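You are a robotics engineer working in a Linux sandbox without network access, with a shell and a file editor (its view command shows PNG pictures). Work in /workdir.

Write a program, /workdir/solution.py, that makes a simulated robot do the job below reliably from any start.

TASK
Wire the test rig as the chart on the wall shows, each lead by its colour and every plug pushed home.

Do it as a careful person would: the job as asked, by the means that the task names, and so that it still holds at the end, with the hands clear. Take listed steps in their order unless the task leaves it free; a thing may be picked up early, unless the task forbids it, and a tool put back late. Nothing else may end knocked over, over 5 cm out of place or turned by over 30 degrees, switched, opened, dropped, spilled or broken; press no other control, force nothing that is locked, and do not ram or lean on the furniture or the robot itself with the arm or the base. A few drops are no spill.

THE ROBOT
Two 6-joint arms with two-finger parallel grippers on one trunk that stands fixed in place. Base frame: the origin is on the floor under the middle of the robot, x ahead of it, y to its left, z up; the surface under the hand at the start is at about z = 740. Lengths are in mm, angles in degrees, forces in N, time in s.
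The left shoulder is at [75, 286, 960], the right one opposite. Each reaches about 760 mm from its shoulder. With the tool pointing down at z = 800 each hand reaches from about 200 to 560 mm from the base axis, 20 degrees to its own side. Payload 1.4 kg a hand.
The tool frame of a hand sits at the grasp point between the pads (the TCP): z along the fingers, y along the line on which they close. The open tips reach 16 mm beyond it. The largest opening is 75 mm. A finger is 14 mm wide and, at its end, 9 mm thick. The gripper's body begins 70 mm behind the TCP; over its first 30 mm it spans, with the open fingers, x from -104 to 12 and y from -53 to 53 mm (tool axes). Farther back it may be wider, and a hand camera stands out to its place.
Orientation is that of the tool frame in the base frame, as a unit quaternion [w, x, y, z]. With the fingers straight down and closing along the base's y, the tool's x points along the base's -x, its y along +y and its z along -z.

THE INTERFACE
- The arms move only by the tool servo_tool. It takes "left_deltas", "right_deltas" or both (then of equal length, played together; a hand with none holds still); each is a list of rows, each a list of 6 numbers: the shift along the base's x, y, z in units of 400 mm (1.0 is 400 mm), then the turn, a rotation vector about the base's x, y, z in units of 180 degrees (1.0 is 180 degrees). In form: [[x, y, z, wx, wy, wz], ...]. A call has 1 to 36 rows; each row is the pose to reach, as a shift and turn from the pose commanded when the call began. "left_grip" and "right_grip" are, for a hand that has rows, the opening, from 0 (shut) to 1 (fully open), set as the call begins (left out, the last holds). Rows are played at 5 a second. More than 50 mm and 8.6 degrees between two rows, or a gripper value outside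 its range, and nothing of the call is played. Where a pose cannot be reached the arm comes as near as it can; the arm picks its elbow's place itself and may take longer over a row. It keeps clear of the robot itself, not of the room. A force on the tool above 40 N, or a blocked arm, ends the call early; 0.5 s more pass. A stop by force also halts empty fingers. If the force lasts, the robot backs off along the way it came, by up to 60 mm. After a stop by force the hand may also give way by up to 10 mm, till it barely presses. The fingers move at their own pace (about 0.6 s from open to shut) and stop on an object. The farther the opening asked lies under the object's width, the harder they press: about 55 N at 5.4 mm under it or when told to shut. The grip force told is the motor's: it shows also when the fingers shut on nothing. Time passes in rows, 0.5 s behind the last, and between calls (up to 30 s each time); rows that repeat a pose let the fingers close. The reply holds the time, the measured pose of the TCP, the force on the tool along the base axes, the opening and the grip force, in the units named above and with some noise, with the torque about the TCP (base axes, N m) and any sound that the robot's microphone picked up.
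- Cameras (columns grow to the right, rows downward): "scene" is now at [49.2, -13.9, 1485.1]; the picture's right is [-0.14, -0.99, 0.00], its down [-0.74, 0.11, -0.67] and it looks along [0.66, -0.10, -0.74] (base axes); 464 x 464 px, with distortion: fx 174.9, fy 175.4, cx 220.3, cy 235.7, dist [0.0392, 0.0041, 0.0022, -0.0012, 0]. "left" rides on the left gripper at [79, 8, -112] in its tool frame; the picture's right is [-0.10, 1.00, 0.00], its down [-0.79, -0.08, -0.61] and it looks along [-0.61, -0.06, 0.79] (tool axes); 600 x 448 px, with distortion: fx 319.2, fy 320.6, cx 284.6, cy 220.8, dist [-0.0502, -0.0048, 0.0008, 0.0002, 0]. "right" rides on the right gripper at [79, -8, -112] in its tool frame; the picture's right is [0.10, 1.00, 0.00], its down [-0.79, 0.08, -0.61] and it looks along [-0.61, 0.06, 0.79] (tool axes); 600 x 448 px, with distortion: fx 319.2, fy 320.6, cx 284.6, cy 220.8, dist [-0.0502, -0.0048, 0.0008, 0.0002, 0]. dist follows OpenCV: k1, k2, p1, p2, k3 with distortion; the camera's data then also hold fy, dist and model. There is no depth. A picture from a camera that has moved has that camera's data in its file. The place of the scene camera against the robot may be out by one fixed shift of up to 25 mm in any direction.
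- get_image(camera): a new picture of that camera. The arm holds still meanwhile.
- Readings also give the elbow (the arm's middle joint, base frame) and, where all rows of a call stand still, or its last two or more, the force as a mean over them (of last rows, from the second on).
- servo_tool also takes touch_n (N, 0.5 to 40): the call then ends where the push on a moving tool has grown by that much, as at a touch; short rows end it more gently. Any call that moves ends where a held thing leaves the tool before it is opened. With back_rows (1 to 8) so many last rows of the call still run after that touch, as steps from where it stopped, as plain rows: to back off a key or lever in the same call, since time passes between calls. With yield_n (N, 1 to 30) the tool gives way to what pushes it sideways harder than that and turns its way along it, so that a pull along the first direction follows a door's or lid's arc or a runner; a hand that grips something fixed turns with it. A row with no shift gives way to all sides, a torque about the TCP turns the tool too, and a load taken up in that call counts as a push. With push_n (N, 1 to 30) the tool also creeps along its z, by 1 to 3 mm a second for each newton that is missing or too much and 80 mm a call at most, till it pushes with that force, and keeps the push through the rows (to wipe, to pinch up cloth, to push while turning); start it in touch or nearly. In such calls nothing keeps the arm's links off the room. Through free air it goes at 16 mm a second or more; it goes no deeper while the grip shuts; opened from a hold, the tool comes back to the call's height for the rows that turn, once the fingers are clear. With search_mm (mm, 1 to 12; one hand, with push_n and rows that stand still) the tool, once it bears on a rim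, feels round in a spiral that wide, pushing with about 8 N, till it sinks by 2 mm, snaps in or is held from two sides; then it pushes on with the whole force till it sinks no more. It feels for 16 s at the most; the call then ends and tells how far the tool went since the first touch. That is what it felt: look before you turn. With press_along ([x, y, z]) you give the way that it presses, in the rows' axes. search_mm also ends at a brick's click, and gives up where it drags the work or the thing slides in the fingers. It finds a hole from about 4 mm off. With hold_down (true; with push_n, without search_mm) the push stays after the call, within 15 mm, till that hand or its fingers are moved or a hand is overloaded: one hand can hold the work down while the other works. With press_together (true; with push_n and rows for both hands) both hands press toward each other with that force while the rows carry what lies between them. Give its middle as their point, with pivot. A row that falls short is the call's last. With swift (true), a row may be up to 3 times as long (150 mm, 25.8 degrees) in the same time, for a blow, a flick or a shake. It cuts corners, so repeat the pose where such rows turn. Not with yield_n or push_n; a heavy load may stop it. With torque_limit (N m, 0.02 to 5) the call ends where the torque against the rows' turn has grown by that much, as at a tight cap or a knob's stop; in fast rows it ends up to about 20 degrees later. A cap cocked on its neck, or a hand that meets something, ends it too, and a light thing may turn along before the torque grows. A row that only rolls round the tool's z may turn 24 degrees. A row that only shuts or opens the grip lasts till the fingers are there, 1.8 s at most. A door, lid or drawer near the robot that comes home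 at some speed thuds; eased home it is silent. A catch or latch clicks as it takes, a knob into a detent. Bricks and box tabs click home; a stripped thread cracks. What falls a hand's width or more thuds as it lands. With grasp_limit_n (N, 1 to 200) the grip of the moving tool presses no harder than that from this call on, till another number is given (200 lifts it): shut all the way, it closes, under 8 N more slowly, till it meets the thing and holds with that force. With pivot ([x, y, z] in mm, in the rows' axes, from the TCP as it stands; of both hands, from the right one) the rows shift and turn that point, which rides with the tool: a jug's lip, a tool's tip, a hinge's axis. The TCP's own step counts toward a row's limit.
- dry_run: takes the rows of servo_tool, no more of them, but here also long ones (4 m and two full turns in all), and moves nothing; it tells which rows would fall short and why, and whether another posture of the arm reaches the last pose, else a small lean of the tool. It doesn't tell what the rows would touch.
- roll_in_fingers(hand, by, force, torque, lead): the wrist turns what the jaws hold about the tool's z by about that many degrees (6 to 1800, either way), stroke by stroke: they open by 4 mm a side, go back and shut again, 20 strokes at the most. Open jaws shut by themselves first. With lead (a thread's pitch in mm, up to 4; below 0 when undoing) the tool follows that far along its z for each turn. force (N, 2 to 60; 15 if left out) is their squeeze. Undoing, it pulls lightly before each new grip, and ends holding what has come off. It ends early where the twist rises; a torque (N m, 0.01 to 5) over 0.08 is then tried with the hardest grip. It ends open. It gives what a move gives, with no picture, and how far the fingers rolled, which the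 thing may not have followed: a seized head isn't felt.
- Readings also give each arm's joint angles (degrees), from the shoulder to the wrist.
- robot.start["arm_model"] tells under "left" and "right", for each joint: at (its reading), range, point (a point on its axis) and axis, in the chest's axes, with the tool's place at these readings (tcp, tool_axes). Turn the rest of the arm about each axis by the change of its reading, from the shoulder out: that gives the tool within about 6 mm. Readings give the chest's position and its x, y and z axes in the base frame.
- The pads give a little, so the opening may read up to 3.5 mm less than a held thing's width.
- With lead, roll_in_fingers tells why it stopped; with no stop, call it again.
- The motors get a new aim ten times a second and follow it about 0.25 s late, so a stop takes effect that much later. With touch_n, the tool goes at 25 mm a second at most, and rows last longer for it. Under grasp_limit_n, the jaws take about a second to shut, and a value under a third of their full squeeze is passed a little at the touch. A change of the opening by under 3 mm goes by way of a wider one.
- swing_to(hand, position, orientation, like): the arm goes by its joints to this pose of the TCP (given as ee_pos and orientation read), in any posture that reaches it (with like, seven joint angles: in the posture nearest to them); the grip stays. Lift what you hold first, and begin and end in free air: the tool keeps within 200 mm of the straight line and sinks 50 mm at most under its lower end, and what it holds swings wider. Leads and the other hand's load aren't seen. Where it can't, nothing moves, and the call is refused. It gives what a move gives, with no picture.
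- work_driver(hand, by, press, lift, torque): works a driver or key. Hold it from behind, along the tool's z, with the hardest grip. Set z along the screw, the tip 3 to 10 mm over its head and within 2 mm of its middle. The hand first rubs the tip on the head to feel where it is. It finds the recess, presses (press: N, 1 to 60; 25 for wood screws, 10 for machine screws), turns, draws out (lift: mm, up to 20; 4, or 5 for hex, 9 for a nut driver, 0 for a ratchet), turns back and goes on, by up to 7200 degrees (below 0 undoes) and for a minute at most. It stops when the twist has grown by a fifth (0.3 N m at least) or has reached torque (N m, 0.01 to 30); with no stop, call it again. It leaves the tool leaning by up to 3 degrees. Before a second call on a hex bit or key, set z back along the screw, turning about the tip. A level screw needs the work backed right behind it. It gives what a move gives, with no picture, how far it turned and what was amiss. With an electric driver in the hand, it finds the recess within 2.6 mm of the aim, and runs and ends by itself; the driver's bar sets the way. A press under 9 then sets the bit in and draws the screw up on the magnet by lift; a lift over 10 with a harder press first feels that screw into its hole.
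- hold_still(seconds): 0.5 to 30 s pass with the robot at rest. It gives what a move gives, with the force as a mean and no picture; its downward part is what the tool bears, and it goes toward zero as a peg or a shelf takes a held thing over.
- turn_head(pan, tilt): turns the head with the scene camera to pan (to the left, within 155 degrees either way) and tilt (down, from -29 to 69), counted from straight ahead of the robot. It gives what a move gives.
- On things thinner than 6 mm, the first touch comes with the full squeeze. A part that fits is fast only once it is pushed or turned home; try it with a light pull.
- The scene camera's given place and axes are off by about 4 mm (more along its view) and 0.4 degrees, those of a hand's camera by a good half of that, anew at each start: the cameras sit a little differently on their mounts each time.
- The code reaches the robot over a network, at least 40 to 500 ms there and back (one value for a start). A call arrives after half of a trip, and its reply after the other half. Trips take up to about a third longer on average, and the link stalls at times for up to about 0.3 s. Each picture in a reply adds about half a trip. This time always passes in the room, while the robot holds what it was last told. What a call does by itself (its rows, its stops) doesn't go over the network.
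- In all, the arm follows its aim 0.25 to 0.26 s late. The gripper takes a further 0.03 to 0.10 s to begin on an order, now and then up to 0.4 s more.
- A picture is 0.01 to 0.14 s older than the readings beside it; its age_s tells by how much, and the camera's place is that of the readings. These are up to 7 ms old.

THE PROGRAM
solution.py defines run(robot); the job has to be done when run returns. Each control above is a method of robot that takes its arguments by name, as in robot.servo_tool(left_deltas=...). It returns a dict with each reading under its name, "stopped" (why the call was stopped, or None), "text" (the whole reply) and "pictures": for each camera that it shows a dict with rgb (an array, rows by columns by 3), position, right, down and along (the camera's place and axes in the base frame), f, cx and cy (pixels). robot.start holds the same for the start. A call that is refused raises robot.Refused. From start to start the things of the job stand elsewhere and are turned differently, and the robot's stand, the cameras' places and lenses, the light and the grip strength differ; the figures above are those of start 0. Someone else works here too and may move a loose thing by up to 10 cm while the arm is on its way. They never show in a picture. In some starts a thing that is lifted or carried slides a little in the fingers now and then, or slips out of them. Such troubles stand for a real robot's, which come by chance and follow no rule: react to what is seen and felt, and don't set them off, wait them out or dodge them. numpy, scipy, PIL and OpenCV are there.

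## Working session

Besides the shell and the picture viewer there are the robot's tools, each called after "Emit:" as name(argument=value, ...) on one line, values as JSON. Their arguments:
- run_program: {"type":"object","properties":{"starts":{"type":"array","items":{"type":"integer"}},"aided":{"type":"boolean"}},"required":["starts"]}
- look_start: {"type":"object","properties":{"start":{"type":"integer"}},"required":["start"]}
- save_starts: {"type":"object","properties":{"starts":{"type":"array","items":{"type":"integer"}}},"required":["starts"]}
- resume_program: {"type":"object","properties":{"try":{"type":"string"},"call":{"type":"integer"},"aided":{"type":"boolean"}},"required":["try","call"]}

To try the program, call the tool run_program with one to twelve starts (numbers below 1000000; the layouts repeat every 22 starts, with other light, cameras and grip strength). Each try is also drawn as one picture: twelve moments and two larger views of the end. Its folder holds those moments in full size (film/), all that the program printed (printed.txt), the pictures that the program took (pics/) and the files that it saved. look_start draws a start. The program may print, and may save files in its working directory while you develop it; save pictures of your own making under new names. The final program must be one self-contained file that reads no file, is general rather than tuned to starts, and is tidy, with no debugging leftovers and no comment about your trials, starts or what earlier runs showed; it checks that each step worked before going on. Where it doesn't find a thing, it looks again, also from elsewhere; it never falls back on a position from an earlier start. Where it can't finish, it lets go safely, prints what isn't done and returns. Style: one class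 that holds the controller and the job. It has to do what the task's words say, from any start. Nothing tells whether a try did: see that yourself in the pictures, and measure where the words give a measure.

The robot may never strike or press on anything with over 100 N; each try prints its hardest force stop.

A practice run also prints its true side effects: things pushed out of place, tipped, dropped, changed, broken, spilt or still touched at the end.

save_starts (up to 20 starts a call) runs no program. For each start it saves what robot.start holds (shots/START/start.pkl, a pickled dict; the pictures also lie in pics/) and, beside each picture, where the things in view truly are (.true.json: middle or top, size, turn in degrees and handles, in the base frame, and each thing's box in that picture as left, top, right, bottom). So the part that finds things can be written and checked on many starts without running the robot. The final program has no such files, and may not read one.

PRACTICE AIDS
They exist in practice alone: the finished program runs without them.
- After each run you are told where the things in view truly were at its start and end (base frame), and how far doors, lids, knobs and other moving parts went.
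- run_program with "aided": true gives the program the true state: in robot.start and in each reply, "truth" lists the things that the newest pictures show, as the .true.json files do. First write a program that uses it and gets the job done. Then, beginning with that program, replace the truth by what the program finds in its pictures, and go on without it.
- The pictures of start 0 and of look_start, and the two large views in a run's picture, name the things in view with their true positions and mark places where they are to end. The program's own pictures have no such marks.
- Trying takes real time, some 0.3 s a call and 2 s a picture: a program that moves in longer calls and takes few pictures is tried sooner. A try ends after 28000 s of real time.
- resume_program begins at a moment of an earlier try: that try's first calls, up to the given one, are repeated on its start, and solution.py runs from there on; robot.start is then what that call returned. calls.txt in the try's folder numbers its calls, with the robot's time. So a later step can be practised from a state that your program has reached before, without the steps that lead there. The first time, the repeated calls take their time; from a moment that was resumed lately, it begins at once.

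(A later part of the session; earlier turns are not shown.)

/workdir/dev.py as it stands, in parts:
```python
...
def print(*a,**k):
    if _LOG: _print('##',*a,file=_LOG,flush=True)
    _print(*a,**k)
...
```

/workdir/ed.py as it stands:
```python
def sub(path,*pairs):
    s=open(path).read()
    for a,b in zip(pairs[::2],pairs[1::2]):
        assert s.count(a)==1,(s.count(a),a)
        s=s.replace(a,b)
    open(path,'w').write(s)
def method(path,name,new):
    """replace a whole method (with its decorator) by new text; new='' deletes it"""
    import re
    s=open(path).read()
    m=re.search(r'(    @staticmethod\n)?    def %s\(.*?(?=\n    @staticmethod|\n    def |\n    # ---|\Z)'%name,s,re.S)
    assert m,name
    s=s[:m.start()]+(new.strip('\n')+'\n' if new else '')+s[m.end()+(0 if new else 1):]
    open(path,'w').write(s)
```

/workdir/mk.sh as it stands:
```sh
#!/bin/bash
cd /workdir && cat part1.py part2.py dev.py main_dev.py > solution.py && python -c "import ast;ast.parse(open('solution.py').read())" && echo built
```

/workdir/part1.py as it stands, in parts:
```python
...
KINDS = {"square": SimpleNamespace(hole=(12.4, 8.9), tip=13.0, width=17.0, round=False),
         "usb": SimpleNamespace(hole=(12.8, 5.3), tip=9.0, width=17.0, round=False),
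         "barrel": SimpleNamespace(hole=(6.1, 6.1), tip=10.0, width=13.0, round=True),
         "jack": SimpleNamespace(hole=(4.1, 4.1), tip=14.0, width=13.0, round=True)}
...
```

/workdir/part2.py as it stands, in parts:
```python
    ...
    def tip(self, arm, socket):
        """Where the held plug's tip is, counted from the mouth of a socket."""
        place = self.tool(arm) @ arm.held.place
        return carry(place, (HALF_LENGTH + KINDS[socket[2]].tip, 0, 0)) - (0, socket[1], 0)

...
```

```bash
cd /workdir && sed -n 440,890p part2.py
```

```text
        plug = self.locate(self.look(arm), plug, colour, kind) or plug
        ahead = pose((0.012 * KINDS[kind].width * self.twist(inverse(place) @ plug.place), 0, 0))
        goals = [pose(plug.place[:3, 3], (0, 0, yaw)) @ ahead @ hold]
        for tolerance in (1.0, 1.15, 1.3, 1.6):
            try:
                self.go(arm, *goals, speed=80.0)
            except Trouble as trouble:      # a plug that turns in the fingers can pass for one that is lost
                print("While leaning the hand:", trouble)
                continue
            plug, miss = self.close_in(arm, ahead @ hold, plug, colour, kind)
            if self.around(miss, kind, tolerance):
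                self.ease_up(arm)
                self.shut_on(arm, plug.place, colour, kind)
                arm.held.place, self.loose[colour] = arm.held.place @ ahead, others
                return
            goal = pose(plug.place[:3, :3] @ np.clip(-0.8 * miss, -6, 6)) @ goals[-1]
            goals = [pose((0, 0, 6)) @ goal, goal]
        raise Trouble("the fingers did not get around the %s plug again" % colour)

    def tug(self, plug, colour, socket):
        """Draw a hidden, hemmed in or badly lying plug into the open by its lead, if there is a way."""
        end = np.r_[plug.place[:2, 3], REST_Z]
        inward = np.sign(self.mate(colour, socket)[1] - socket[1])
        looks = [(end + (0, 60 * inward, 0), 0),
                 (np.array([-125, end[1] + 50 * inward, REST_Z]), 15 * inward)]
        for point, yaw in looks[::-1] if self.failures[socket] > 3 else looks:
            view = self.overlook(self.arm_near(end[1], socket[1]), point, yaw)
            plan = view and self.plan_tug(view, colour, socket, end)
            if plan:
                break
        self.note("tug", colour, f1(end[:2], 0), plan and (plan[0].hand, f1(plan[1][:2, 3], 0), round(heading(plan[1])), round(lean_of(plan[2])), f1(plan[3], 0)))  # dev
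        if not plan:
            return False
        arm, place, hold, shifts = plan
        self.travel(arm, pose((0, 0, 30)) @ place @ hold, opening=LEAD_OPENING)
        view = self.look(arm)
        across = np.dstack(np.meshgrid(np.arange(-4.0, 5), np.arange(-14.0, 15), 0.0))
        seen = self.sample(self.likeness(view, colour), self.pixels(view, carry(place, across)))
        hidden = seen.sum() <= 15      # by the stand
        aside = 0.0 if hidden else np.average(across[..., 1], weights=seen)
        goal = place @ pose((0, aside, 0)) @ hold
        self.go(arm, goal, speed=50.0)
        self.grip(arm, 0.0, 6)
        self.note("  lead", round(seen.sum()), f1(difference(goal, place @ hold)[:3]), f1(difference(self.tool(arm), goal)[:3]), "width", arm.opening)  # dev
        if not 0.6 < arm.opening < 4.5:
            self.poor_grips.append(place[:3, 3])
            raise Trouble("the fingers did not shut on the %s lead alone" % colour)
        self.go(arm, *[pose(shift) @ goal for shift in shifts], speed=100.0)
        self.note("  drawn", arm.opening)  # dev
        self.let_go(arm)
        self.back_off(arm, (0, 0, 35))
        plug.place = pose(shifts[-1]) @ plug.place
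        return True

    # ----------------------------------------------------------- plugging in

    def tip(self, arm, socket):
        """Where the held plug's tip is, counted from the mouth of a socket."""
        place = self.tool(arm) @ arm.held.place
        return carry(place, (HALF_LENGTH + KINDS[socket[2]].tip, 0, 0)) - (0, socket[1], 0)

    def aim(self, arm, socket, depth, side=0.0, height=0.0):
        """The hand's pose that puts the held plug's tip here, counted from the mouth of a socket."""
        place = pose((depth, side, height)) @ self.home(socket, KINDS[socket[2]].tip)
        return place @ inverse(arm.held.place)

    def push(self, arm, socket, shift, forces):
        """Shift the hand as it is turned now, while it pushes the held plug toward a socket."""
        self.press(arm, pose(shift) @ self.tool(arm), np.array([0, socket[1], 0]), 10.0, forces)
        self.note("  push", max(forces), f1(self.tip(arm, socket)), self.truth(arm.held.colour, socket))  # dev

    def line_up(self, arm, socket, side):
        """Measure the socket and the held plug, and set its tip lightly on the face just above the socket."""
        self.go(arm, self.aim(arm, socket, -28, 2 * SIDE[arm.hand], -7), speed=60.0)
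        far = self.look(arm)
        if not (self.track_rig(arm, far, socket=socket) or self.track_rig(arm, far, (14, 9, 6, 4, 2, 2))):
            raise Trouble("the rig was lost from view")
        self.note("  rig", round(far.rig.share, 2), round(far.rig.matched), f1(far.start[1:3]), f1(far.rig.change))  # dev
        self.check_grip(arm)
        ready = (-5, side, 3)
        self.go(arm, self.aim(arm, socket, *ready), speed=50.0)
        near = self.look(arm)
        self.track_rig(arm, near, (3, 2, 2))
        self.note("  rig", round(near.rig.share, 2), round(near.rig.matched), f1(near.rig.change))  # dev
        if not (self.measure_held(arm, near, far) and 32 < lean_of(self.aim(arm, socket, 0)) < 64):
            raise Trouble("the %s plug does not sit right in the fingers" % arm.held.colour)
        if np.any(np.abs(self.tip(arm, socket) - ready) > (3.0, 3.5, 3.0)):
            self.note("  again", f1(self.tip(arm, socket)))  # dev
            self.go(arm, self.aim(arm, socket, -14, side, 1), self.aim(arm, socket, *ready), speed=50.0)
            self.track_rig(arm, self.look(arm), (3, 2, 2))
        self.note("  before", f1(self.tip(arm, socket)))  # dev
        if np.linalg.norm(self.tip(arm, socket) - ready) > 12:
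            raise Trouble("something holds the %s plug back" % arm.held.colour)
        self.trim(arm, socket, side, 1.0)
        depth, _, height = self.tip(arm, socket)
        self.push(arm, socket, (1 - depth, 0, 4.5 - height), (0.0, 0.0))
        self.trim(arm, socket, side, 0.4)
        self.note("  trimmed", f1(self.tip(arm, socket)), self.truth(arm.held.colour, socket))  # dev

    def trim(self, arm, socket, side, tolerance):
        """Take the tip sideways by the wrist's yaw joint alone, which moves most finely."""
        for _ in range(4):
            miss = side - self.tip(arm, socket)[1]
            if abs(miss) < tolerance:
                return
            turn = miss / self.levers(arm, np.array([0, socket[1], 0]))[1, WRIST_YAW]
            slack = np.sign(turn) * (arm.leads[int(turn > 0)] - (arm.aim - arm.link))
            aim = arm.aim.copy()
            aim[WRIST_YAW] += turn + np.sign(turn) * max(slack[WRIST_YAW], 0.0)
            self.play(arm, np.linspace(arm.aim, aim, 5)[1:])

    def poke(self, arm, socket):
        """Press the tip on the face and advance. Gives how deep it is in the socket, None if it missed.

        As the soft wrist gives way to the advance, the tip slides down across the socket.
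        """
        self.push(arm, socket, (0, 0, 0), (0.0, 3.5))
        touch, _, height = self.tip(arm, socket)
        caught = touch + CAUGHT - ramp(touch, 1.0, 2.0)      # a late touch may already be a little way inside
        for advance, level in ((max(11 - touch, 8), -1), (5, -3), (5, -4)):
            self.push(arm, socket, (advance, 0, level - height), (3.5, 3.5))
            depth, _, height = self.tip(arm, socket)
            if self.snapped or depth > caught or height < -2.0:
                break
        if height < -3.0 and not self.snapped:      # a hand that has sunk this low would cock the plug
            self.push(arm, socket, (0, 0, 0.5 - height), (3.5, 3.5))
            depth = self.tip(arm, socket)[0]
        return depth - min(touch, 1.0) if self.snapped or depth > caught else None

    def push_home(self, arm, socket, depth):
        """Push a held plug that is this deep in a socket all the way in, and let go of it.

        False, with the plug still in the hand, if it neither snaps nor goes that far.
        One that slips out of the fingers may be stuck in the socket.
        """
        length, mouth = KINDS[socket[2]].tip, self.tip(arm, socket) - (depth, 0, 0)
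        for force in (17.0, 24.0):
            forces = (3.5, *np.linspace(7.0, force, 4), force + 0.5, *np.linspace(force, 3.5, 4))
            try:
                self.push(arm, socket, (max(length + 2 - depth, 2.0), 0, 0), forces)
            except Trouble as trouble:
                print("While pushing:", trouble)
            depth, *aside = self.tip(arm, socket) - mouth
            missed = depth < 4.0 or np.linalg.norm(aside) > 4.5
            if self.snapped or missed or not self.has_plug(arm):
                break
        self.push(arm, socket, (0, 0, 0), (3.5, 0.0))
        if self.has_plug(arm) and not self.snapped and (missed or depth < length - 3.0):
            return False
        self.leave_plugged(arm, socket)
        return True

    def insert(self, arm, socket):
        """Bring the held plug to its socket and push it home."""
        self.travel(arm, self.aim(arm, socket, -34, 3 * SIDE[arm.hand], -3))
        for side in (0.0, 0.0, 1.0, -1.0, 2.0, -2.0):
            self.check_grip(arm)
            self.snapped = False
            self.line_up(arm, socket, side)
            early = -self.tip(arm, socket)[0]
            if early > 3.5:      # the plug has touched too soon, so it sits farther ahead in the fingers
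                arm.held.place = arm.held.place @ pose((early, 0, 0))
                continue
            depth = self.poke(arm, socket)
            if depth is not None and self.push_home(arm, socket, depth):
                return
        raise Trouble("the %s plug did not go into %s" % (arm.held.colour, socket[0]))

    def gap(self, view, socket):
        """How far the plug in a socket stands out from home. None if no plug is made out."""
        doubt = np.diag(np.array([3.0, 1.0, 1.0, 1.0, 1.5, 1.5]) ** 2)
        view.soft, fits = self.ratios(view.rgb) * np.float32([1.0, 1.0, 0.6]), []
        for gap in (0, 2, 4, 7, 10):
            place = inverse(view.camera) @ self.home(socket, gap)
            fits.append(self.fit(view, place, lambda p: self.plug_edges(view, socket[2], p), place,
                                 doubt, (6, 5, 4, 3), 0.7))
        best = max(fits, key=lambda fit: fit.share)
        place = view.camera @ best.place
        cover = self.cover(view, self.plugged[socket], socket[2], place)
        self.note("  gap", socket[0], [(round(float(-HALF_LENGTH - (view.camera @ f.place)[0, 3]), 1), round(float(f.share), 2)) for f in fits], "cover", round(cover, 2), "rig", round(view.rig.share, 2), self.truth(self.plugged[socket], socket))  # dev
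        self.last_gap = best.share, cover, place  # dev
        return -HALF_LENGTH - place[0, 3] if best.share > 0.4 and cover > 0.25 else None

    def side_views(self, socket):
        """Arms and poses for looking along the rig's face at a socket, best first."""
        for yaw, arm in itertools.product((80, 65, 45, 20), self.arms_for(socket)):
            for lean, side in itertools.product((0, 15, 28), (1, -1)):
                goal = tool_pose((-48, socket[1] + 12 * side, 60), yaw * side, lean)
                if self.has_room(arm, goal, 6.0):
                    yield arm, goal

    def inspect(self, socket):
        """Look at the plug in a socket, from more than one place if need be. Gives its gap."""
        for arm, goal in itertools.islice(self.side_views(socket), 3):
            try:
                self.travel(arm, goal, opening=AJAR)
                view = self.look(arm)
                gap = self.gap(view, socket) if self.track_rig(arm, view, sideways=True) else None
            except FAULTS as trouble:
                print("While looking at %s: %s" % (socket[0], trouble))
                continue
            self.note("  inspect", socket[0], f1(difference(goal, tool_pose((0, 0, 0)))[3:], 0), round(view.rig.share, 2), round(view.rig.matched), f1(view.rig.change))  # dev
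            if gap is not None:
                return gap
        return None

    def take_plugged(self, socket, gap):
        """Take hold of a plug that is in its socket but not home. Gives the arm."""
        place, hold = self.home(socket, gap), self.hold(48)
        arm = max(self.arms_for(socket), key=lambda arm: self.posture(arm, place @ hold) is not None)
        self.travel(arm, pose((-10, 0, 28)) @ place @ hold, opening=self.opening_for(hold, socket[2]))
        self.track_rig(arm, self.look(arm))
        self.go(arm, place @ hold, speed=40.0)
        self.snapped = False
        try:
            self.shut_on(arm, place, self.plugged[socket], socket[2])
        finally:
            if arm.opening < 6:
                del self.plugged[socket]
        return arm

    def push_again(self, socket, gap):
        arm = self.take_plugged(socket, gap)
        self.push(arm, socket, (0, 0, 0), (0.0, 3.5))
        if not self.push_home(arm, socket, KINDS[socket[2]].tip - gap):
            self.leave_plugged(arm, socket)

    def pull_out(self, socket, gap):
        """Draw a plug that will not go home out again, clear of any lead that it may have pinched."""
        arm = self.take_plugged(socket, gap)
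        self.push(arm, socket, (-22, 0, 0), (0.0, -4.0, -2.0, 0.0))
        if self.tip(arm, socket)[0] > 0:
            self.leave_plugged(arm, socket)
        else:
            del self.plugged[socket]
            self.back_off(arm, (-65, 0, -12), 60.0)

    def leave_plugged(self, arm, socket):
        self.plugged[socket] = arm.held.colour
        if self.snapped:
            self.latched.add(socket)
        self.let_go(arm)
        self.back_off(arm, (-12, 0, 32), 80.0)

    # --------------------------------------------------------------- the job

    def fetch(self, colour, socket):
        """Get the plug for a socket into a hand, ready for plugging in. Gives that arm.

        A plug that lies badly, or has given trouble where it lies, is first brought elsewhere.
        """
        tries, kind = self.failures[socket], socket[2]
        for step in range(6):
            if self.popped:
                raise Trouble("another plug was heard to come out")
            plug = self.find_plug(colour, socket)
            tangled = step < 2 and tries % 4 < 2 and plug.hemmed * (1 + tries) > HEMMED
            if (tangled or plug.score == 0 or (step, tries % 4) == (0, 3)) and self.tug(plug, colour, socket):
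                continue
            if plug.score == 0:
                raise Trouble("no loose %s plug was found" % colour)
            direct = (step, tries % 4) != (0, 2) and self.plan_insertion(plug.place, socket)
            plan = (*direct, plug.place, None) if direct else self.plan_turn(plug.place, colour, socket)
            if not plan:
                if self.tug(plug, colour, socket):
                    continue
                raise Trouble("the %s plug is out of reach" % colour)
            arm, hold, place, final = plan
            self.note("taking", colour, arm.hand, f1(difference(hold, tool_pose((0, 0, 0)))[3:], 0), "" if direct else ("to", f1(place[:2, 3], 0), round(heading(place)), final is not None))  # dev
            self.pick_up(arm, hold, plug, colour, kind)
            if final is not None and not arm.held.on_edge:
                self.regrip(arm, place, final)
            if arm.held.on_edge:
                self.tip_over(arm, place, socket, (-1) ** step)
            elif direct or final is not None:
                return arm
            else:
                self.lay_down(arm, place)
        raise Trouble("the %s plug does not come to lie well" % colour)

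    def connect(self, colour, socket):
        """Get a plug of this colour home in this socket: it has to be heard to snap and seen to sit close."""
        gap, tries = None, self.failures[socket]
        if socket in self.plugged or tries % 3 == 2:
            self.plugged[socket] = colour
            gap = self.inspect(socket)
        if gap is None:
            self.plugged.pop(socket, None)
            self.latched.discard(socket)
            self.insert(self.fetch(colour, socket), socket)
            gap = self.inspect(socket)
        if gap is not None and (gap > HOME_GAP or socket not in self.latched):
            self.push_again(socket, gap)
            gap = self.inspect(socket)
        if socket in self.latched:
            home = gap is None or gap < MOST_GAP
        else:
            home = gap is not None and gap < HOME_GAP and tries > 2
        if not home:
            if gap is not None and tries % 2:
                self.pull_out(socket, gap)
            raise Trouble("the plug is not home")
        self.seated[socket] = max(HOME_GAP, (gap or 0.0) + 0.6)

    def put_away(self, arm, socket):
        """Lay the held plug on a free part of the mat, or else right where it is.

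        One that has slid goes down tip first, so that the hand's camera stays off the mat.
        """
        now = self.tool(arm) @ arm.held.place
        if now[0, 3] > -50:
            self.back_off(arm, (-25, 0, 0), 40.0)
        pitch = max(lean_of(inverse(arm.held.place)) - 46, 0.0)
        dipped = pose((0, 0, 0.4 * pitch), (0, pitch, 0))
        places = self.resting_places(arm.held.colour, socket)[:40] if socket else []
        hand = dipped @ inverse(arm.held.place)
        free = (place for place in places if self.has_room(arm, place @ hand, 8.0, 12.0))
        here = pose((min(now[0, 3], -90), now[1, 3], REST_Z), (0, 0, heading(now)))
        self.lay_down(arm, next(free, here) @ dipped)

    def recover(self, socket=None):
        """Lay down what the working hand holds, and take the hand up."""
        arm = self.busy
        try:
            if arm and arm.held and arm.opening > 6:
                self.put_away(arm, socket)
        except FAULTS as trouble:
            print("While laying a plug down:", trouble)
        try:
            if arm:
                if arm.held or arm.opening < 30:
                    self.let_go(arm)
                self.back_off(arm, (0, 0, np.clip(20 - self.tool(arm)[2, 3], 0, 50)))
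        except FAULTS as trouble:
            print("While taking the hand up:", trouble)

    def get_arm_ready(self, arm):
        """Measure a hand's camera against its fingers, and then the arm against the rig."""
        side = SIDE[arm.hand]
        for x, y, z, lean in ((-200, 170, 150, 0), (-180, 260, 120, 10), (-150, 100, 120, 10)):
            self.travel(arm, tool_pose((x, y * side, z), 0, lean), opening=FULL_OPENING)
            if self.calibrate_mount(arm, self.look(arm)):
                break
        for x, y, z, lean in ((-150, 40, 150, 40), (-120, 20, 110, 40),
                              (-170, 70, 170, 45), (-110, 0, 90, 35)):
            self.travel(arm, tool_pose((x, y * side, z), 0, lean), opening=0.0)
            if self.find_rig_from_hand(arm, self.look(arm)):
                return
        raise Trouble("the %s hand's camera did not find the hub" % arm.hand)

    def get_ready(self):
        for arm in self.arms.values():
            self.park(arm)
        self.find_rig_from_head()
        for arm in (self.arms["right"], self.arms["left"]):
            self.get_arm_ready(arm)
            self.study_chart(arm)
            self.survey(arm)
        if not self.leads:
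            raise Trouble("the chart could not be read")
        self.note("base", f1(self.state[:4]), {c: [(f1(p.place[:2, 3], 0), round(heading(p.place)), f1([p.score, p.hemmed], 2), p.beside) for p in l] for c, l in self.loose.items()})  # dev

    def unfinished(self):
        return [(colour, socket) for colour, sockets in self.leads.items()
                for socket in sockets if socket not in self.seated]

    def shuts_in(self, colour, socket):
        """Whether a lead's second plug would close its loop over a plug of a neighbouring lead."""
        side = np.sign(self.leads[colour][0][1])
        neighbours = [other for other, (device, _) in self.leads.items()
                      if other != colour and device[1] * side > 0]
        return self.mate(colour, socket) in self.seated and any(
            plug.place[0, 3] > -105 and abs(plug.place[1, 3] - socket[1]) < 45
            for other in neighbours for plug in self.loose.get(other, []))

    def rank(self, colour, socket):
        """Sorts the plugs into the order of the work.

        What has failed twice, or would shut a plug in, waits. A lead that lies below the other
        side's sockets goes ahead. The rest goes side by side and lead by lead: upper leads before
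        those that they lie on, and so that no lead comes to hang over loose plugs. Of a lead's
        plugs the one that lies nearer to the rig or to the stand goes first.
        """
        device, port = self.leads[colour]
        low, high = sorted((device[1], port[1]))
        others = [plug.place[:2, 3] for other in self.loose if other != colour for plug in self.loose[other]]
        below = sum(ramp(x, -170, -30) ** 2 for x, y in others if low - 25 < y < high + 25)
        own = self.loose.get(colour, [])
        plug = self.meant_for(own, colour, socket)
        x = plug.place[0, 3] if plug else -150.0
        cramped = max(x + 70, self.base()[0, 3] + STAND[0] + 60 - x, 0.0)
        unwired = {other for other, _ in self.unfinished()}
        covered = any(plug.hemmed > 1.6 * HEMMED and plug.beside in unwired for plug in own)
        side, begun = np.sign(device[1]), bool({device, port} & set(self.seated))
        across = any(plug.place[0, 3] > -65 and plug.place[1, 3] * side < -15 for plug in own)
        return (self.failures[socket] // 2, self.shuts_in(colour, socket), not begun, covered or not across,
                -side, covered, round(below, 1), -np.mean([plug.place[0, 3] for plug in own] or [-400]),
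                -cramped, socket is port)

    def wire(self):
        """Connect plug after plug. What fails is tried again later."""
        while True:
            due = [job for job in self.unfinished() if self.failures[job[1]] < MOST_TRIES]
            if not due:
                return
            colour, socket = min(due, key=lambda job: self.rank(*job))
            self.mark(colour, socket)  # dev
            try:
                self.connect(colour, socket)
            except FAULTS as trouble:
                print("%s plug for %s: %s" % (colour, socket[0], trouble))
                self.failures[socket] += 1
                self.recover(socket)
            if self.popped:
                self.check_all()

    def check_all(self):
        """Look at all plugs once more, since a later lead may have tugged at an earlier one."""
        wary, self.popped = self.popped, False
        for socket in sorted(self.seated, key=lambda socket: socket[1]):
            gap = self.inspect(socket)
            if wary if gap is None else gap > self.seated[socket]:
                del self.seated[socket]

    def run(self):
        try:
            self.get_ready()
            self.wire()
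            for _ in range(3):
                seated = len(self.seated)
                self.check_all()
                if len(self.seated) == seated and not self.popped:
                    break
                self.wire()
        except (*FAULTS, self.robot.Refused) as trouble:
            print("Stopped:", trouble)
            self.recover()
        try:
            if self.busy:
                self.park(self.busy)
        except FAULTS as trouble:
            print("While parking:", trouble)
        for colour, socket in self.unfinished():
            print("Not done: the %s plug is not home in %s" % (colour, socket[0]))
        if not self.leads:
            print("Not done: no lead is wired")
        elif not self.unfinished():
            print("All plugs are home.")
```

```bash
cd /workdir && cat dev.py | head -80; cat main_dev.py; cat fin.py; grep -h -A1 "trimmed" runs/04*/log.txt | grep "push 3.5" | head -5
```

```text
# ---- dev harness
import pickle as _pk, time as _time, traceback as _tb
class Rec:
    def __init__(s,robot): s._r=robot; s.start=robot.start; s.Refused=robot.Refused; s.log=[]; s.n=0; s.pics=0; s.last={}; s.keep('start',{},robot.start)
    def keep(s,n,k,r):
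        r=dict(r); r['pictures']={c:dict(p,rgb=cv2.imencode('.png',np.ascontiguousarray(p['rgb']))[1].tobytes()) for c,p in r.get('pictures',{}).items()}
        s.log.append((n,k,r))
    def __getattr__(s,n):
        f=getattr(s._r,n)
        def g(**k):
            r=f(**k); s.n+=1; s.pics+=n=='get_image'; s.keep(n,k,r); s.last=r
            if n=='servo_tool' and 'short' in r['text']: _print('   !!',[l for l in r['text'].split('\n') if 'short' in l],file=_LOG)
            return r
        return g
    def save(s):
        for i in range(0,len(s.log),150): _pk.dump(s.log[i:i+150],open(f'rec{i//150:02d}.pkl','wb'))
def f1(v,n=1): return '['+' '.join(f'{x:.{n}f}' for x in np.ravel(v))+']'
_LOG=None; _print=print
def _note(self,*a): _print(f'{getattr(self.robot,"n",0):4d}/{getattr(self.robot,"pics",0)-1:3d}',*a,file=_LOG,flush=True)
def print(*a,**k):
    if _LOG: _print('##',*a,file=_LOG,flush=True)
    _print(*a,**k)
def _truth(self,colour,socket):
    T=[t for t in getattr(self.robot,'last',{}).get('truth',[]) if t['name']==colour+' plug']
    if not T: return ''
    t=min(T,key=lambda t:np.linalg.norm(carry(self.base(),t['centre'])-(-13,socket[1],0)))
    return 'T'+f1(t['centre'],0)+f" {t['yaw']} {t['tilt']}"
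def _snap(self):
    return _pk.dumps({k:v for k,v in self.__dict__.items() if k not in('robot','reply','rig_edges','hand_points','snaps','mat_view')})
def _mark(self,colour,socket):
    self.note('=====',colour,socket[0],'clock',self.reply['clock'],'real',round(_time.time()-_T0))
    global _MARKS; _MARKS-=1
    if _MARKS<0: raise Trouble('dev limit')
_look=RigWiring.look
def _look2(self,arm):
    if hasattr(self.robot,'keep'): self.__dict__.setdefault('snaps',[]).append((self.robot.pics,_snap(self)))
    return _look(self,arm)
RigWiring.note=_note; RigWiring.truth=_truth; RigWiring.mark=_mark; RigWiring.look=_look2
def upgrade(w): pass
_T0=_time.time(); _MARKS=26
def run(robot):
    global _LOG; _LOG=open('log.txt','w')
    globals()['MOST_TRIES']=6
    rec=Rec(robot); w=RigWiring(rec)
    try: w.run()
    except Exception: _tb.print_exc(); print(_tb.format_exc())
    finally: rec.save(); _pk.dump(w.__dict__.get('snaps'),open('snaps.pkl','wb')); print('clock',w.reply['clock'],'calls',rec.n,'pics',rec.pics,'real',round(_time.time()-_T0))
# builds the final file (final.py) from the two parts, and lints it
import ast,re,collections,builtins
src=open('part1.py').read()+open('part2.py').read()
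src=''.join(l for l in src.splitlines(True) if not l.rstrip().endswith('# dev'))
src=src.rstrip('\n')+'\n\n\ndef run(robot):\n    RigWiring(robot).run()\n'
open('final.py','w').write(src)
tree=ast.parse(src)
words=collections.Counter(re.findall(r'\w+',re.sub(r'""".*?"""|#[^\n]*','',src,flags=re.S)))
for n in ast.walk(tree):
    if isinstance(n,ast.FunctionDef):
        if words[n.name]<2 and n.name!='__init__': print('unused function',n.name)
        stores=collections.Counter(m.id for m in ast.walk(n) if isinstance(m,ast.Name) and isinstance(m.ctx,ast.Store))
        loads={m.id for m in ast.walk(n) if isinstance(m,ast.Name) and isinstance(m.ctx,ast.Load)}
        for v in list(stores)+[a.arg for a in n.args.args]:
            if v not in loads and v!='_': print('unused in',n.name,v)
top={m.id for n in tree.body if isinstance(n,ast.Assign) for t in n.targets for m in ast.walk(t) if isinstance(m,ast.Name)}
for v in top:
    if words[v]<2: print('unused constant',v)
top|={n.name for n in tree.body if isinstance(n,(ast.FunctionDef,ast.ClassDef))}|{'itertools','Counter','SimpleNamespace','cv2','np','Rotation'}|set(dir(builtins))
cls=[n for n in tree.body if isinstance(n,ast.ClassDef)][-1]
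known={n.name for n in cls.body if isinstance(n,ast.FunctionDef)}|{m.attr for m in ast.walk(cls) if isinstance(m,ast.Attribute) and isinstance(m.ctx,ast.Store)}
for m in ast.walk(cls):
    if isinstance(m,ast.Attribute) and isinstance(m.value,ast.Name) and m.value.id=='self' and m.attr not in known: print('unknown attribute',m.attr,m.lineno)
for n in cls.body+tree.body:
    if isinstance(n,ast.FunctionDef):
        local={m.id for m in ast.walk(n) if isinstance(m,ast.Name) and isinstance(m.ctx,ast.Store)}|{m.arg for m in ast.walk(n) if isinstance(m,ast.arg)}|{m.name for m in ast.walk(n) if isinstance(m,(ast.FunctionDef,ast.ExceptHandler))}
        for m in ast.walk(n):
            if isinstance(m,ast.Name) and m.id not in local|top: print('undefined',m.id,m.lineno)
L=src.split('\n')
print(len(L),'lines; over 100:',sum(len(l)>100 for l in L),'over 110:',sum(len(l)>110 for l in L))
for i,l in enumerate(L):
    if len(l)>110: print(i+1,len(l),l.strip()[:130])
  52/ 19   push 3.5 [0.5 0.5 3.1] T[483 209 785] -89.0 90
  78/ 26   push 3.5 [1.0 1.0 3.6] T[483 81 785] -90.0 91
 104/ 33   push 3.5 [0.5 -0.7 3.7] T[483 289 785] -90.0 90
 130/ 40   push 3.5 [0.4 1.6 1.7] T[485 41 783] -92.0 88
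 156/ 47   push 3.5 [3.1 0.5 5.6] T[484 372 788] -89.0 90
```

```bash
cd /workdir && cat > tmp/q1.py <<'E'
import glob,re,numpy as np
rows=[]
for f in sorted(glob.glob('runs/0[34]*/log.txt')):
    L=open(f).read().split('\n')
    for i,l in enumerate(L[:-1]):
        if 'trimmed' in l and 'push 3.5' in L[i+1]:
            m=re.search(r'push 3.5 \[([^\]]*)\]',L[i+1])
            if m:
                v=[float(x) for x in re.split('[ ,]+',m.group(1).strip())]
                rows.append((v,f,i))
a=np.array([r[0] for r in rows])
print(len(a)); print(np.percentile(a,[0,0.5,5,50,95,99.5,100],axis=0))
for v,f,i in rows:
    if v[0]>6 or v[2]>8 or abs(v[1])>4: print(v,f,i)
E
python tmp/q1.py
```

```text
1183
[[-7.1   -6.3   -3.9  ]
 [-3.7   -2.936 -2.009]
 [-1.9   -1.2    0.9  ]
 [ 0.6    0.2    3.   ]
 [ 5.6    1.6    7.1  ]
 [10.109  3.2   11.218]
 [19.     5.    21.   ]]
[8.2, 2.5, 9.8] runs/030_start50/log.txt 51
[7.8, -1.4, 9.6] runs/030_start54/log.txt 34
[8.0, 2.3, 6.1] runs/031_start50/log.txt 23
[6.6, -0.3, 7.5] runs/031_start57/log.txt 39
[14.9, 0.0, 18.5] runs/031_start60/log.txt 121
[6.6, -0.1, 8.0] runs/032_start76/log.txt 60
[6.1, 1.2, 7.6] runs/032_start76/log.txt 167
[6.5, 1.3, 9.1] runs/032_start76/log.txt 179
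[9.6, 1.8, 12.1] runs/032_start78/log.txt 254
[9.1, 0.0, 11.4] runs/032_start78/log.txt 266
[6.1, -0.2, 7.4] runs/032_start80/log.txt 106
[5.0, -1.0, 8.5] runs/033_start67/log.txt 127
[6.1, -0.4, -0.2] runs/034_start101/log.txt 72
[10.1, 0.2, 11.2] runs/034_start107/log.txt 44
[10.0, 1.0, 9.7] runs/034_start107/log.txt 55
[10.2, 0.9, 10.7] runs/034_start107/log.txt 66
[10.0, -0.6, 10.4] runs/034_start107/log.txt 77
[10.2, 3.4, 10.4] runs/034_start107/log.txt 88
[9.7, -0.9, 10.0] runs/034_start107/log.txt 97
[7.3, -0.1, 8.1] runs/034_start107/log.txt 240
[6.8, -0.5, 8.4] runs/034_start107/log.txt 251
[6.7, 2.7, 9.3] runs/034_start107/log.txt 262
[6.1, 0.6, 7.5] runs/034_start107/log.txt 271
[8.0, -1.0, 7.4] runs/034_start108/log.txt 81
[7.7, 1.9, 9.0] runs/034_start108/log.txt 92
[7.4, -0.0, 8.6] runs/034_start108/log.txt 103
[8.5, -1.1, 9.1] runs/035_start111/log.txt 118
[6.1, -0.5, 6.9] runs/035_start112/log.txt 94
[6.9, 0.2, 8.3] runs/035_start112/log.txt 121
[5.9, 0.3, 9.0] runs/035_start127/log.txt 14
[8.2, 1.2, 9.0] runs/035_start127/log.txt 218
[7.9, 1.5, 9.3] runs/035_start127/log.txt 227
[7.3, 2.3, 8.1] runs/035_start127/log.txt 236
[7.4, 0.2, 7.8] runs/035_start127/log.txt 245
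[6.1, 0.4, 6.7] runs/035_start128/log.txt 83
[9.6, -1.9, 8.8] runs/041_start138/log.txt 19
[11.1, -4.3, 7.7] runs/041_start138/log.txt 66
[8.0, 1.6, 8.1] runs/041_start151/log.txt 50
[6.5, 0.7, 7.1] runs/041_start151/log.txt 186
[1.8, -5.2, -3.9] runs/044_start167/log.txt 55
[5.9, 5.0, 16.4] runs/044_start167/log.txt 88
[5.1, -6.3, 1.2] runs/044_start167/log.txt 98
[7.0, 0.8, 7.5] runs/044_start170/log.txt 326
[9.0, -0.9, 10.6] runs/044_start170/log.txt 405
[9.0, 0.9, 9.4] runs/044_start173/log.txt 43
[6.1, -2.2, 6.7] runs/044_start173/log.txt 182
[16.4, -1.7, 17.3] runs/047_start188/log.txt 178
[6.6, -0.7, 8.0] runs/047_start191/log.txt 54
[9.2, 0.4, 9.6] runs/047_start195/log.txt 42
[7.4, 2.2, 9.1] runs/047_start195/log.txt 177
[6.2, 0.5, 6.5] runs/047_start195/log.txt 187
[19.0, -4.0, 21.0] runs/047_start240/log.txt 42
```

```bash
cd /workdir && sed -n 112,128p runs/031_start60/log.txt | cut -c1-200; echo ...; sed -n 248,285p runs/032_start78/log.txt | cut -c1-200; echo ...; sed -n 36,60p runs/034_start107/log.txt | cut -c1-200; echo ...; sed -n 34,52p runs/047_start240/log.txt | cut -c1-200; echo ...; sed -n 36,52p runs/047_start195/log.txt | cut -c1-200
```

```text
 199/ 61   hover ('[-154.4 -205.0 -38.4]', -35, '[1.06 0.78]')
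 201/ 62   at [-154.2 -204.7 -39.5] -37 0.57 miss [2.0 4.7 3.2]
 203/ 63   at [-154.1 -204.6 -38.9] -36 0.58 miss [2.0 2.7 1.2]
 204/ 63   width 15.6 54.1
 207/ 64   rig 0.93 764 [0.0 -1.0] [-0.8 -0.5 -1.2 -0.1 0.3 -0.1]
 209/ 65   rig 0.88 560 [0.2 -0.2 -0.5 -0.1 0.0 0.0]
 209/ 65   held 0.81 74 [-0.0 -1.8 6.5]
 209/ 65   again [-3.0 -0.2 -0.8]
 211/ 66   before [-4.7 1.6 1.4]
 214/ 66   push 0.0 [0.2 -0.2 3.4] T[417 -308 788] -90.0 94
 214/ 66   trimmed [0.2 -0.2 3.4] T[417 -308 788] -90.0 94
 215/ 66   push 3.5 [14.9 0.0 18.5] T[433 -308 801] -90.0 98
 216/ 66   push 3.5 [19.0 0.7 -4.6] T[437 -308 779] -90.0 97
 217/ 66   push 17.5 [21.5 0.9 -4.3] T[439 -308 779] -90.0 97
 218/ 66   push 24.5 [21.3 0.9 -4.6] T[439 -308 779] -90.0 97
 219/ 66   push 3.5 [22.0 1.1 -3.8] T[439 -308 779] -90.0 97
 223/ 67   gap SERVO [(0.9, 0.49), (1.0, 0.52), (1.3, 0.52), (8.1, 0.77), (8.3, 0.73)] cover 0.98 rig 0.72 T[439 -308 780] -90.0 96
...
 352/102   width 11.2 57.8
 356/103   rig 0.88 562 [-0.2 -0.5] [-0.4 -0.6 -0.8 0.0 0.1 -0.1]
 358/104   rig 0.85 474 [0.0 0.3 -0.1 0.0 0.0 0.0]
 358/104   held 0.91 37 [-0.2 -2.7 7.0]
 358/104   again [-7.2 -2.6 -5.5]
 360/105   before [-6.4 -2.5 3.1]
 362/105   push 0.0 [0.7 -1.7 3.2] 
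 364/105   trimmed [-0.5 0.2 1.8] 
 365/105   push 3.5 [9.6 1.8 12.1] 
 366/105   push 3.5 [9.6 1.7 -5.0] 
 367/105   push 17.5 [9.9 2.1 -9.4] 
 368/105   push 24.5 [10.1 2.0 -11.6] 
 369/105   push 3.5 [9.9 0.5 -12.3] 
 371/106   rig 0.82 537 [0.0 2.2] [-0.1 0.9 0.4 0.0 -0.1 0.1]
 373/107   rig 0.87 488 [-0.0 -0.6 -0.6 0.0 0.1 -0.2]
 373/107   held 0.67 43 [-0.3 0.8 -5.3]
 373/107   again [-6.0 -1.4 7.8]
 375/108   before [-4.9 -0.4 4.7]
 376/108   push 0.0 [0.4 -1.4 4.1] 
 379/108   trimmed [-0.0 0.0 3.4] 
 380/108   push 3.5 [9.1 0.0 11.4] 
 381/108   push 3.5 [12.2 -1.1 -5.6] 
 382/108   push 17.5 [17.9 -0.7 -5.4] 
 383/108   push 24.5 [19.1 -0.9 -5.6] 
 384/108   push 3.5 [19.3 -0.8 -5.4] 
 388/109   gap SOUND [(1.9, 0.5), (5.0, 0.75), (5.1, 0.72), (5.1, 0.72), (5.4, 0.78)] cover 0.99 rig 0.83 
 388/109   inspect SOUND [0 0 80] 0.83 173 [0.6 3.1 1.6 0.3 -0.3 0.3]
 392/110   width 11.3 58.2
 393/110   push 3.5 [8.1 -0.8 -0.3] 
 394/110   heard snap
 394/110   push 17.5 [12.7 -1.0 0.5] 
 395/110   push 3.5 [13.3 -0.9 0.8] 
 399/111   gap SOUND [(1.0, 0.78), (1.0, 0.78), (1.0, 0.78), (5.7, 0.39), (10.9, 0.42)] cover 1.0 rig 0.68 
 399/111   inspect SOUND [0 0 80] 0.68 138 [0.4 3.3 1.4 0.3 -0.3 0.3]
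 401/112   gap SPEAKER [(1.1, 0.69), (1.1, 0.68), (1.1, 0.68), (4.7, 0.54), (11.5, 0.47)] cover 0.99 rig 0.77 
 401/112   inspect SPEAKER [0 0 80] 0.77 203 [-1.0 -0.6 -0.8 -0.1 0.2 0.0]
 403/113   gap CAMERA [(1.0, 0.9), (1.0, 0.9), (1.0, 0.9), (7.8, 0.52), (11.5, 0.47)] cover 0.97 rig 0.75 T[543 -340 782] -91.0 90
 403/113   inspect CAMERA [0 0 80] 0.75 231 [0.4 1.4 0.9 0.1 -0.1 0.2]
...
  90/ 32   at [-148.1 398.6 -37.0] 77 0.87 miss [-1.2 -0.8 3.9]
## While leaning the hand: the arm was stopped: stopped in row 5 (left hand): the force on the tool passed its limit at 40 N (the readings are from after the stop); the commanded pose is now the measu
  94/ 33   at [-149.2 399.1 -36.4] 77 0.85 miss [0.8 0.5 0.9]
  95/ 33   width 11.6 50.0
  98/ 34   rig 0.79 448 [1.5 -1.8] [-2.3 1.7 -1.1 0.4 0.3 0.1]
 100/ 35   rig 0.77 345 [0.1 0.2 -0.0 0.1 -0.0 -0.0]
 100/ 35   held 0.87 32 [-0.1 -0.4 -2.8]
 100/ 35   before [-6.0 0.1 3.3]
 101/ 35   push 0.0 [0.2 0.2 3.0] T[424 322 785] -90.0 91
 101/ 35   trimmed [0.2 0.2 3.0] T[424 322 785] -90.0 91
 102/ 35   push 3.5 [10.1 0.2 11.2] T[434 322 793] -90.0 93
 103/ 35   push 3.5 [14.5 0.5 -0.6] T[439 322 781] -90.0 92
 104/ 35   push 17.5 [14.8 0.5 -0.7] T[439 322 781] -90.0 91
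 105/ 35   push 24.5 [14.6 0.4 -0.6] T[438 322 782] -90.0 91
 106/ 35   push 3.5 [15.1 0.4 0.3] T[438 322 782] -90.0 91
 108/ 36   rig 0.77 433 [0.0 -0.8] [-1.3 -0.2 -0.8 0.0 0.2 -0.1]
 110/ 37   rig 0.83 371 [1.2 0.8 0.6 0.1 -0.2 0.1]
 110/ 37   held 0.75 32 [0.4 -0.6 -1.8]
 110/ 37   before [-6.6 -0.3 0.2]
 111/ 37   push 0.0 [-1.3 -0.8 1.7] T[423 321 786] -89.0 86
 112/ 37   trimmed [0.3 0.1 2.7] T[424 322 787] -89.0 86
 113/ 37   push 3.5 [10.0 1.0 9.7] T[434 323 793] -89.0 88
 114/ 37   push 3.5 [12.0 -0.0 -0.9] T[436 322 784] -89.0 86
 115/ 37   push 17.5 [12.1 -0.0 -1.1] T[436 322 784] -89.0 85
 116/ 37   push 3.5 [12.4 -0.0 -0.2] T[436 322 784] -89.0 85
...
  84/ 29   hover ('[-116.8 -407.5 -35.0]', -57, '[0.94 0.62]')
  86/ 30   at [-116.3 -407.3 -35.1] -56 0.54 miss [3.6 0.6 1.5]
  88/ 31   at [-117.1 -407.4 -35.2] -56 0.56 miss [-2.5 -1.0 0.2]
  90/ 31   width 11.4 60.6
  93/ 32   rig 0.83 457 [-0.2 0.0] [-1.4 -0.6 -0.4 -0.3 0.1 0.1]
  95/ 33   rig 0.77 370 [-0.1 0.0 -0.2 -0.0 0.0 -0.0]
  95/ 33   held 0.55 30 [-0.1 -4.1 -4.2]
  95/ 33   before [-4.7 0.1 0.5]
  96/ 33   push 0.0 [1.0 0.7 5.0] 
  98/ 33   trimmed [1.3 -0.4 5.0] 
  99/ 33   push 3.5 [19.0 -4.0 21.0] 
 100/ 33   push 3.5 [25.3 -5.7 5.2] 
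 101/ 33   push 17.5 [25.4 -5.6 5.6] 
 102/ 33   push 24.5 [25.6 -5.2 5.4] 
 103/ 33   push 3.5 [25.8 -4.9 6.4] 
 108/ 34   gap SPEAKER [(-3.9, 0.2), (3.2, 0.11), (3.3, 0.11), (10.5, 0.18), (10.5, 0.26)] cover 0.0 rig 0.78 
 108/ 34   inspect SPEAKER [0 0 80] 0.78 225 [0.7 -0.3 0.5 -0.1 -0.1 0.2]
 110/ 35   gap SPEAKER [(1.5, 0.23), (1.9, 0.29), (3.4, 0.17), (4.9, 0.16), (12.6, 0.23)] cover 0.05 rig 0.8 
 110/ 35   inspect SPEAKER [0 0 -80] 0.8 203 [-0.4 -0.2 0.4 0.0 0.0 -0.2]
...
  89/ 32   at [-152.3 400.0 -36.4] 82 0.7 miss [-1.1 1.8 1.8]
  91/ 32   width 11.3 49.9
  94/ 33   rig 0.72 403 [2.0 -0.5] [-0.4 1.6 -0.8 0.3 0.1 0.2]
  96/ 34   rig 0.76 343 [0.3 0.1 0.3 0.1 -0.1 -0.0]
  96/ 34   held 0.63 24 [-0.1 0.2 -0.7]
  96/ 34   before [-5.5 0.0 1.5]
  97/ 34   push 0.0 [1.1 -0.5 4.8] T[426 321 788] -89.0 89
 101/ 34   trimmed [0.8 -0.3 3.5] T[426 321 786] -89.0 89
 102/ 34   push 3.5 [9.2 0.4 9.6] T[434 322 792] -89.0 91
 103/ 34   push 3.5 [13.1 0.2 -0.8] T[439 322 782] -89.0 89
 104/ 34   push 17.5 [14.7 0.3 -0.7] T[440 322 782] -89.0 89
 105/ 34   push 24.5 [14.7 -0.1 -0.4] T[440 322 783] -89.0 89
 106/ 34   push 3.5 [14.5 -0.2 0.3] T[439 322 782] -89.0 89
 111/ 35   gap BATTERY [(3.6, 0.63), (3.8, 0.56), (4.0, 0.45), (4.4, 0.4), (5.2, 0.59)] cover 1.0 rig 0.85 T[439 322 782] -89.0 89
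 111/ 35   inspect BATTERY [0 0 80] 0.85 195 [-0.9 0.9 -0.8 0.0 0.2 0.1]
 115/ 36   width 11.3 50.3
 116/ 36   push 3.5 [5.9 0.7 -0.4] T[439 322 782] -91.0 89
```

```bash
cd /workdir && cat > tmp/e1.py <<'E'
from ed import *
sub('part2.py','''        touch, _, height = self.tip(arm, socket)
        caught =''','''        touch, _, height = self.tip(arm, socket)
        if touch > KINDS[socket[2]].tip + 3:      # deeper than any socket, so the plug has turned in the fingers
            return None
        caught =''')
E
PYTHONPATH=. python tmp/e1.py && python fin.py && ./mk.sh
```

```text
1933 lines; over 100: 106 over 110: 1
1603 113 if touch > KINDS[socket[2]].tip + 3:      # deeper than any socket, so the plug has turned in the fingers
built
```

```bash
cd /workdir && sed -i 's/# deeper than any socket, so the plug has turned in the fingers/# deeper than the socket: the plug has turned in the grip/' part2.py && python fin.py && ./mk.sh
```

```text
1933 lines; over 100: 106 over 110: 0
built
```

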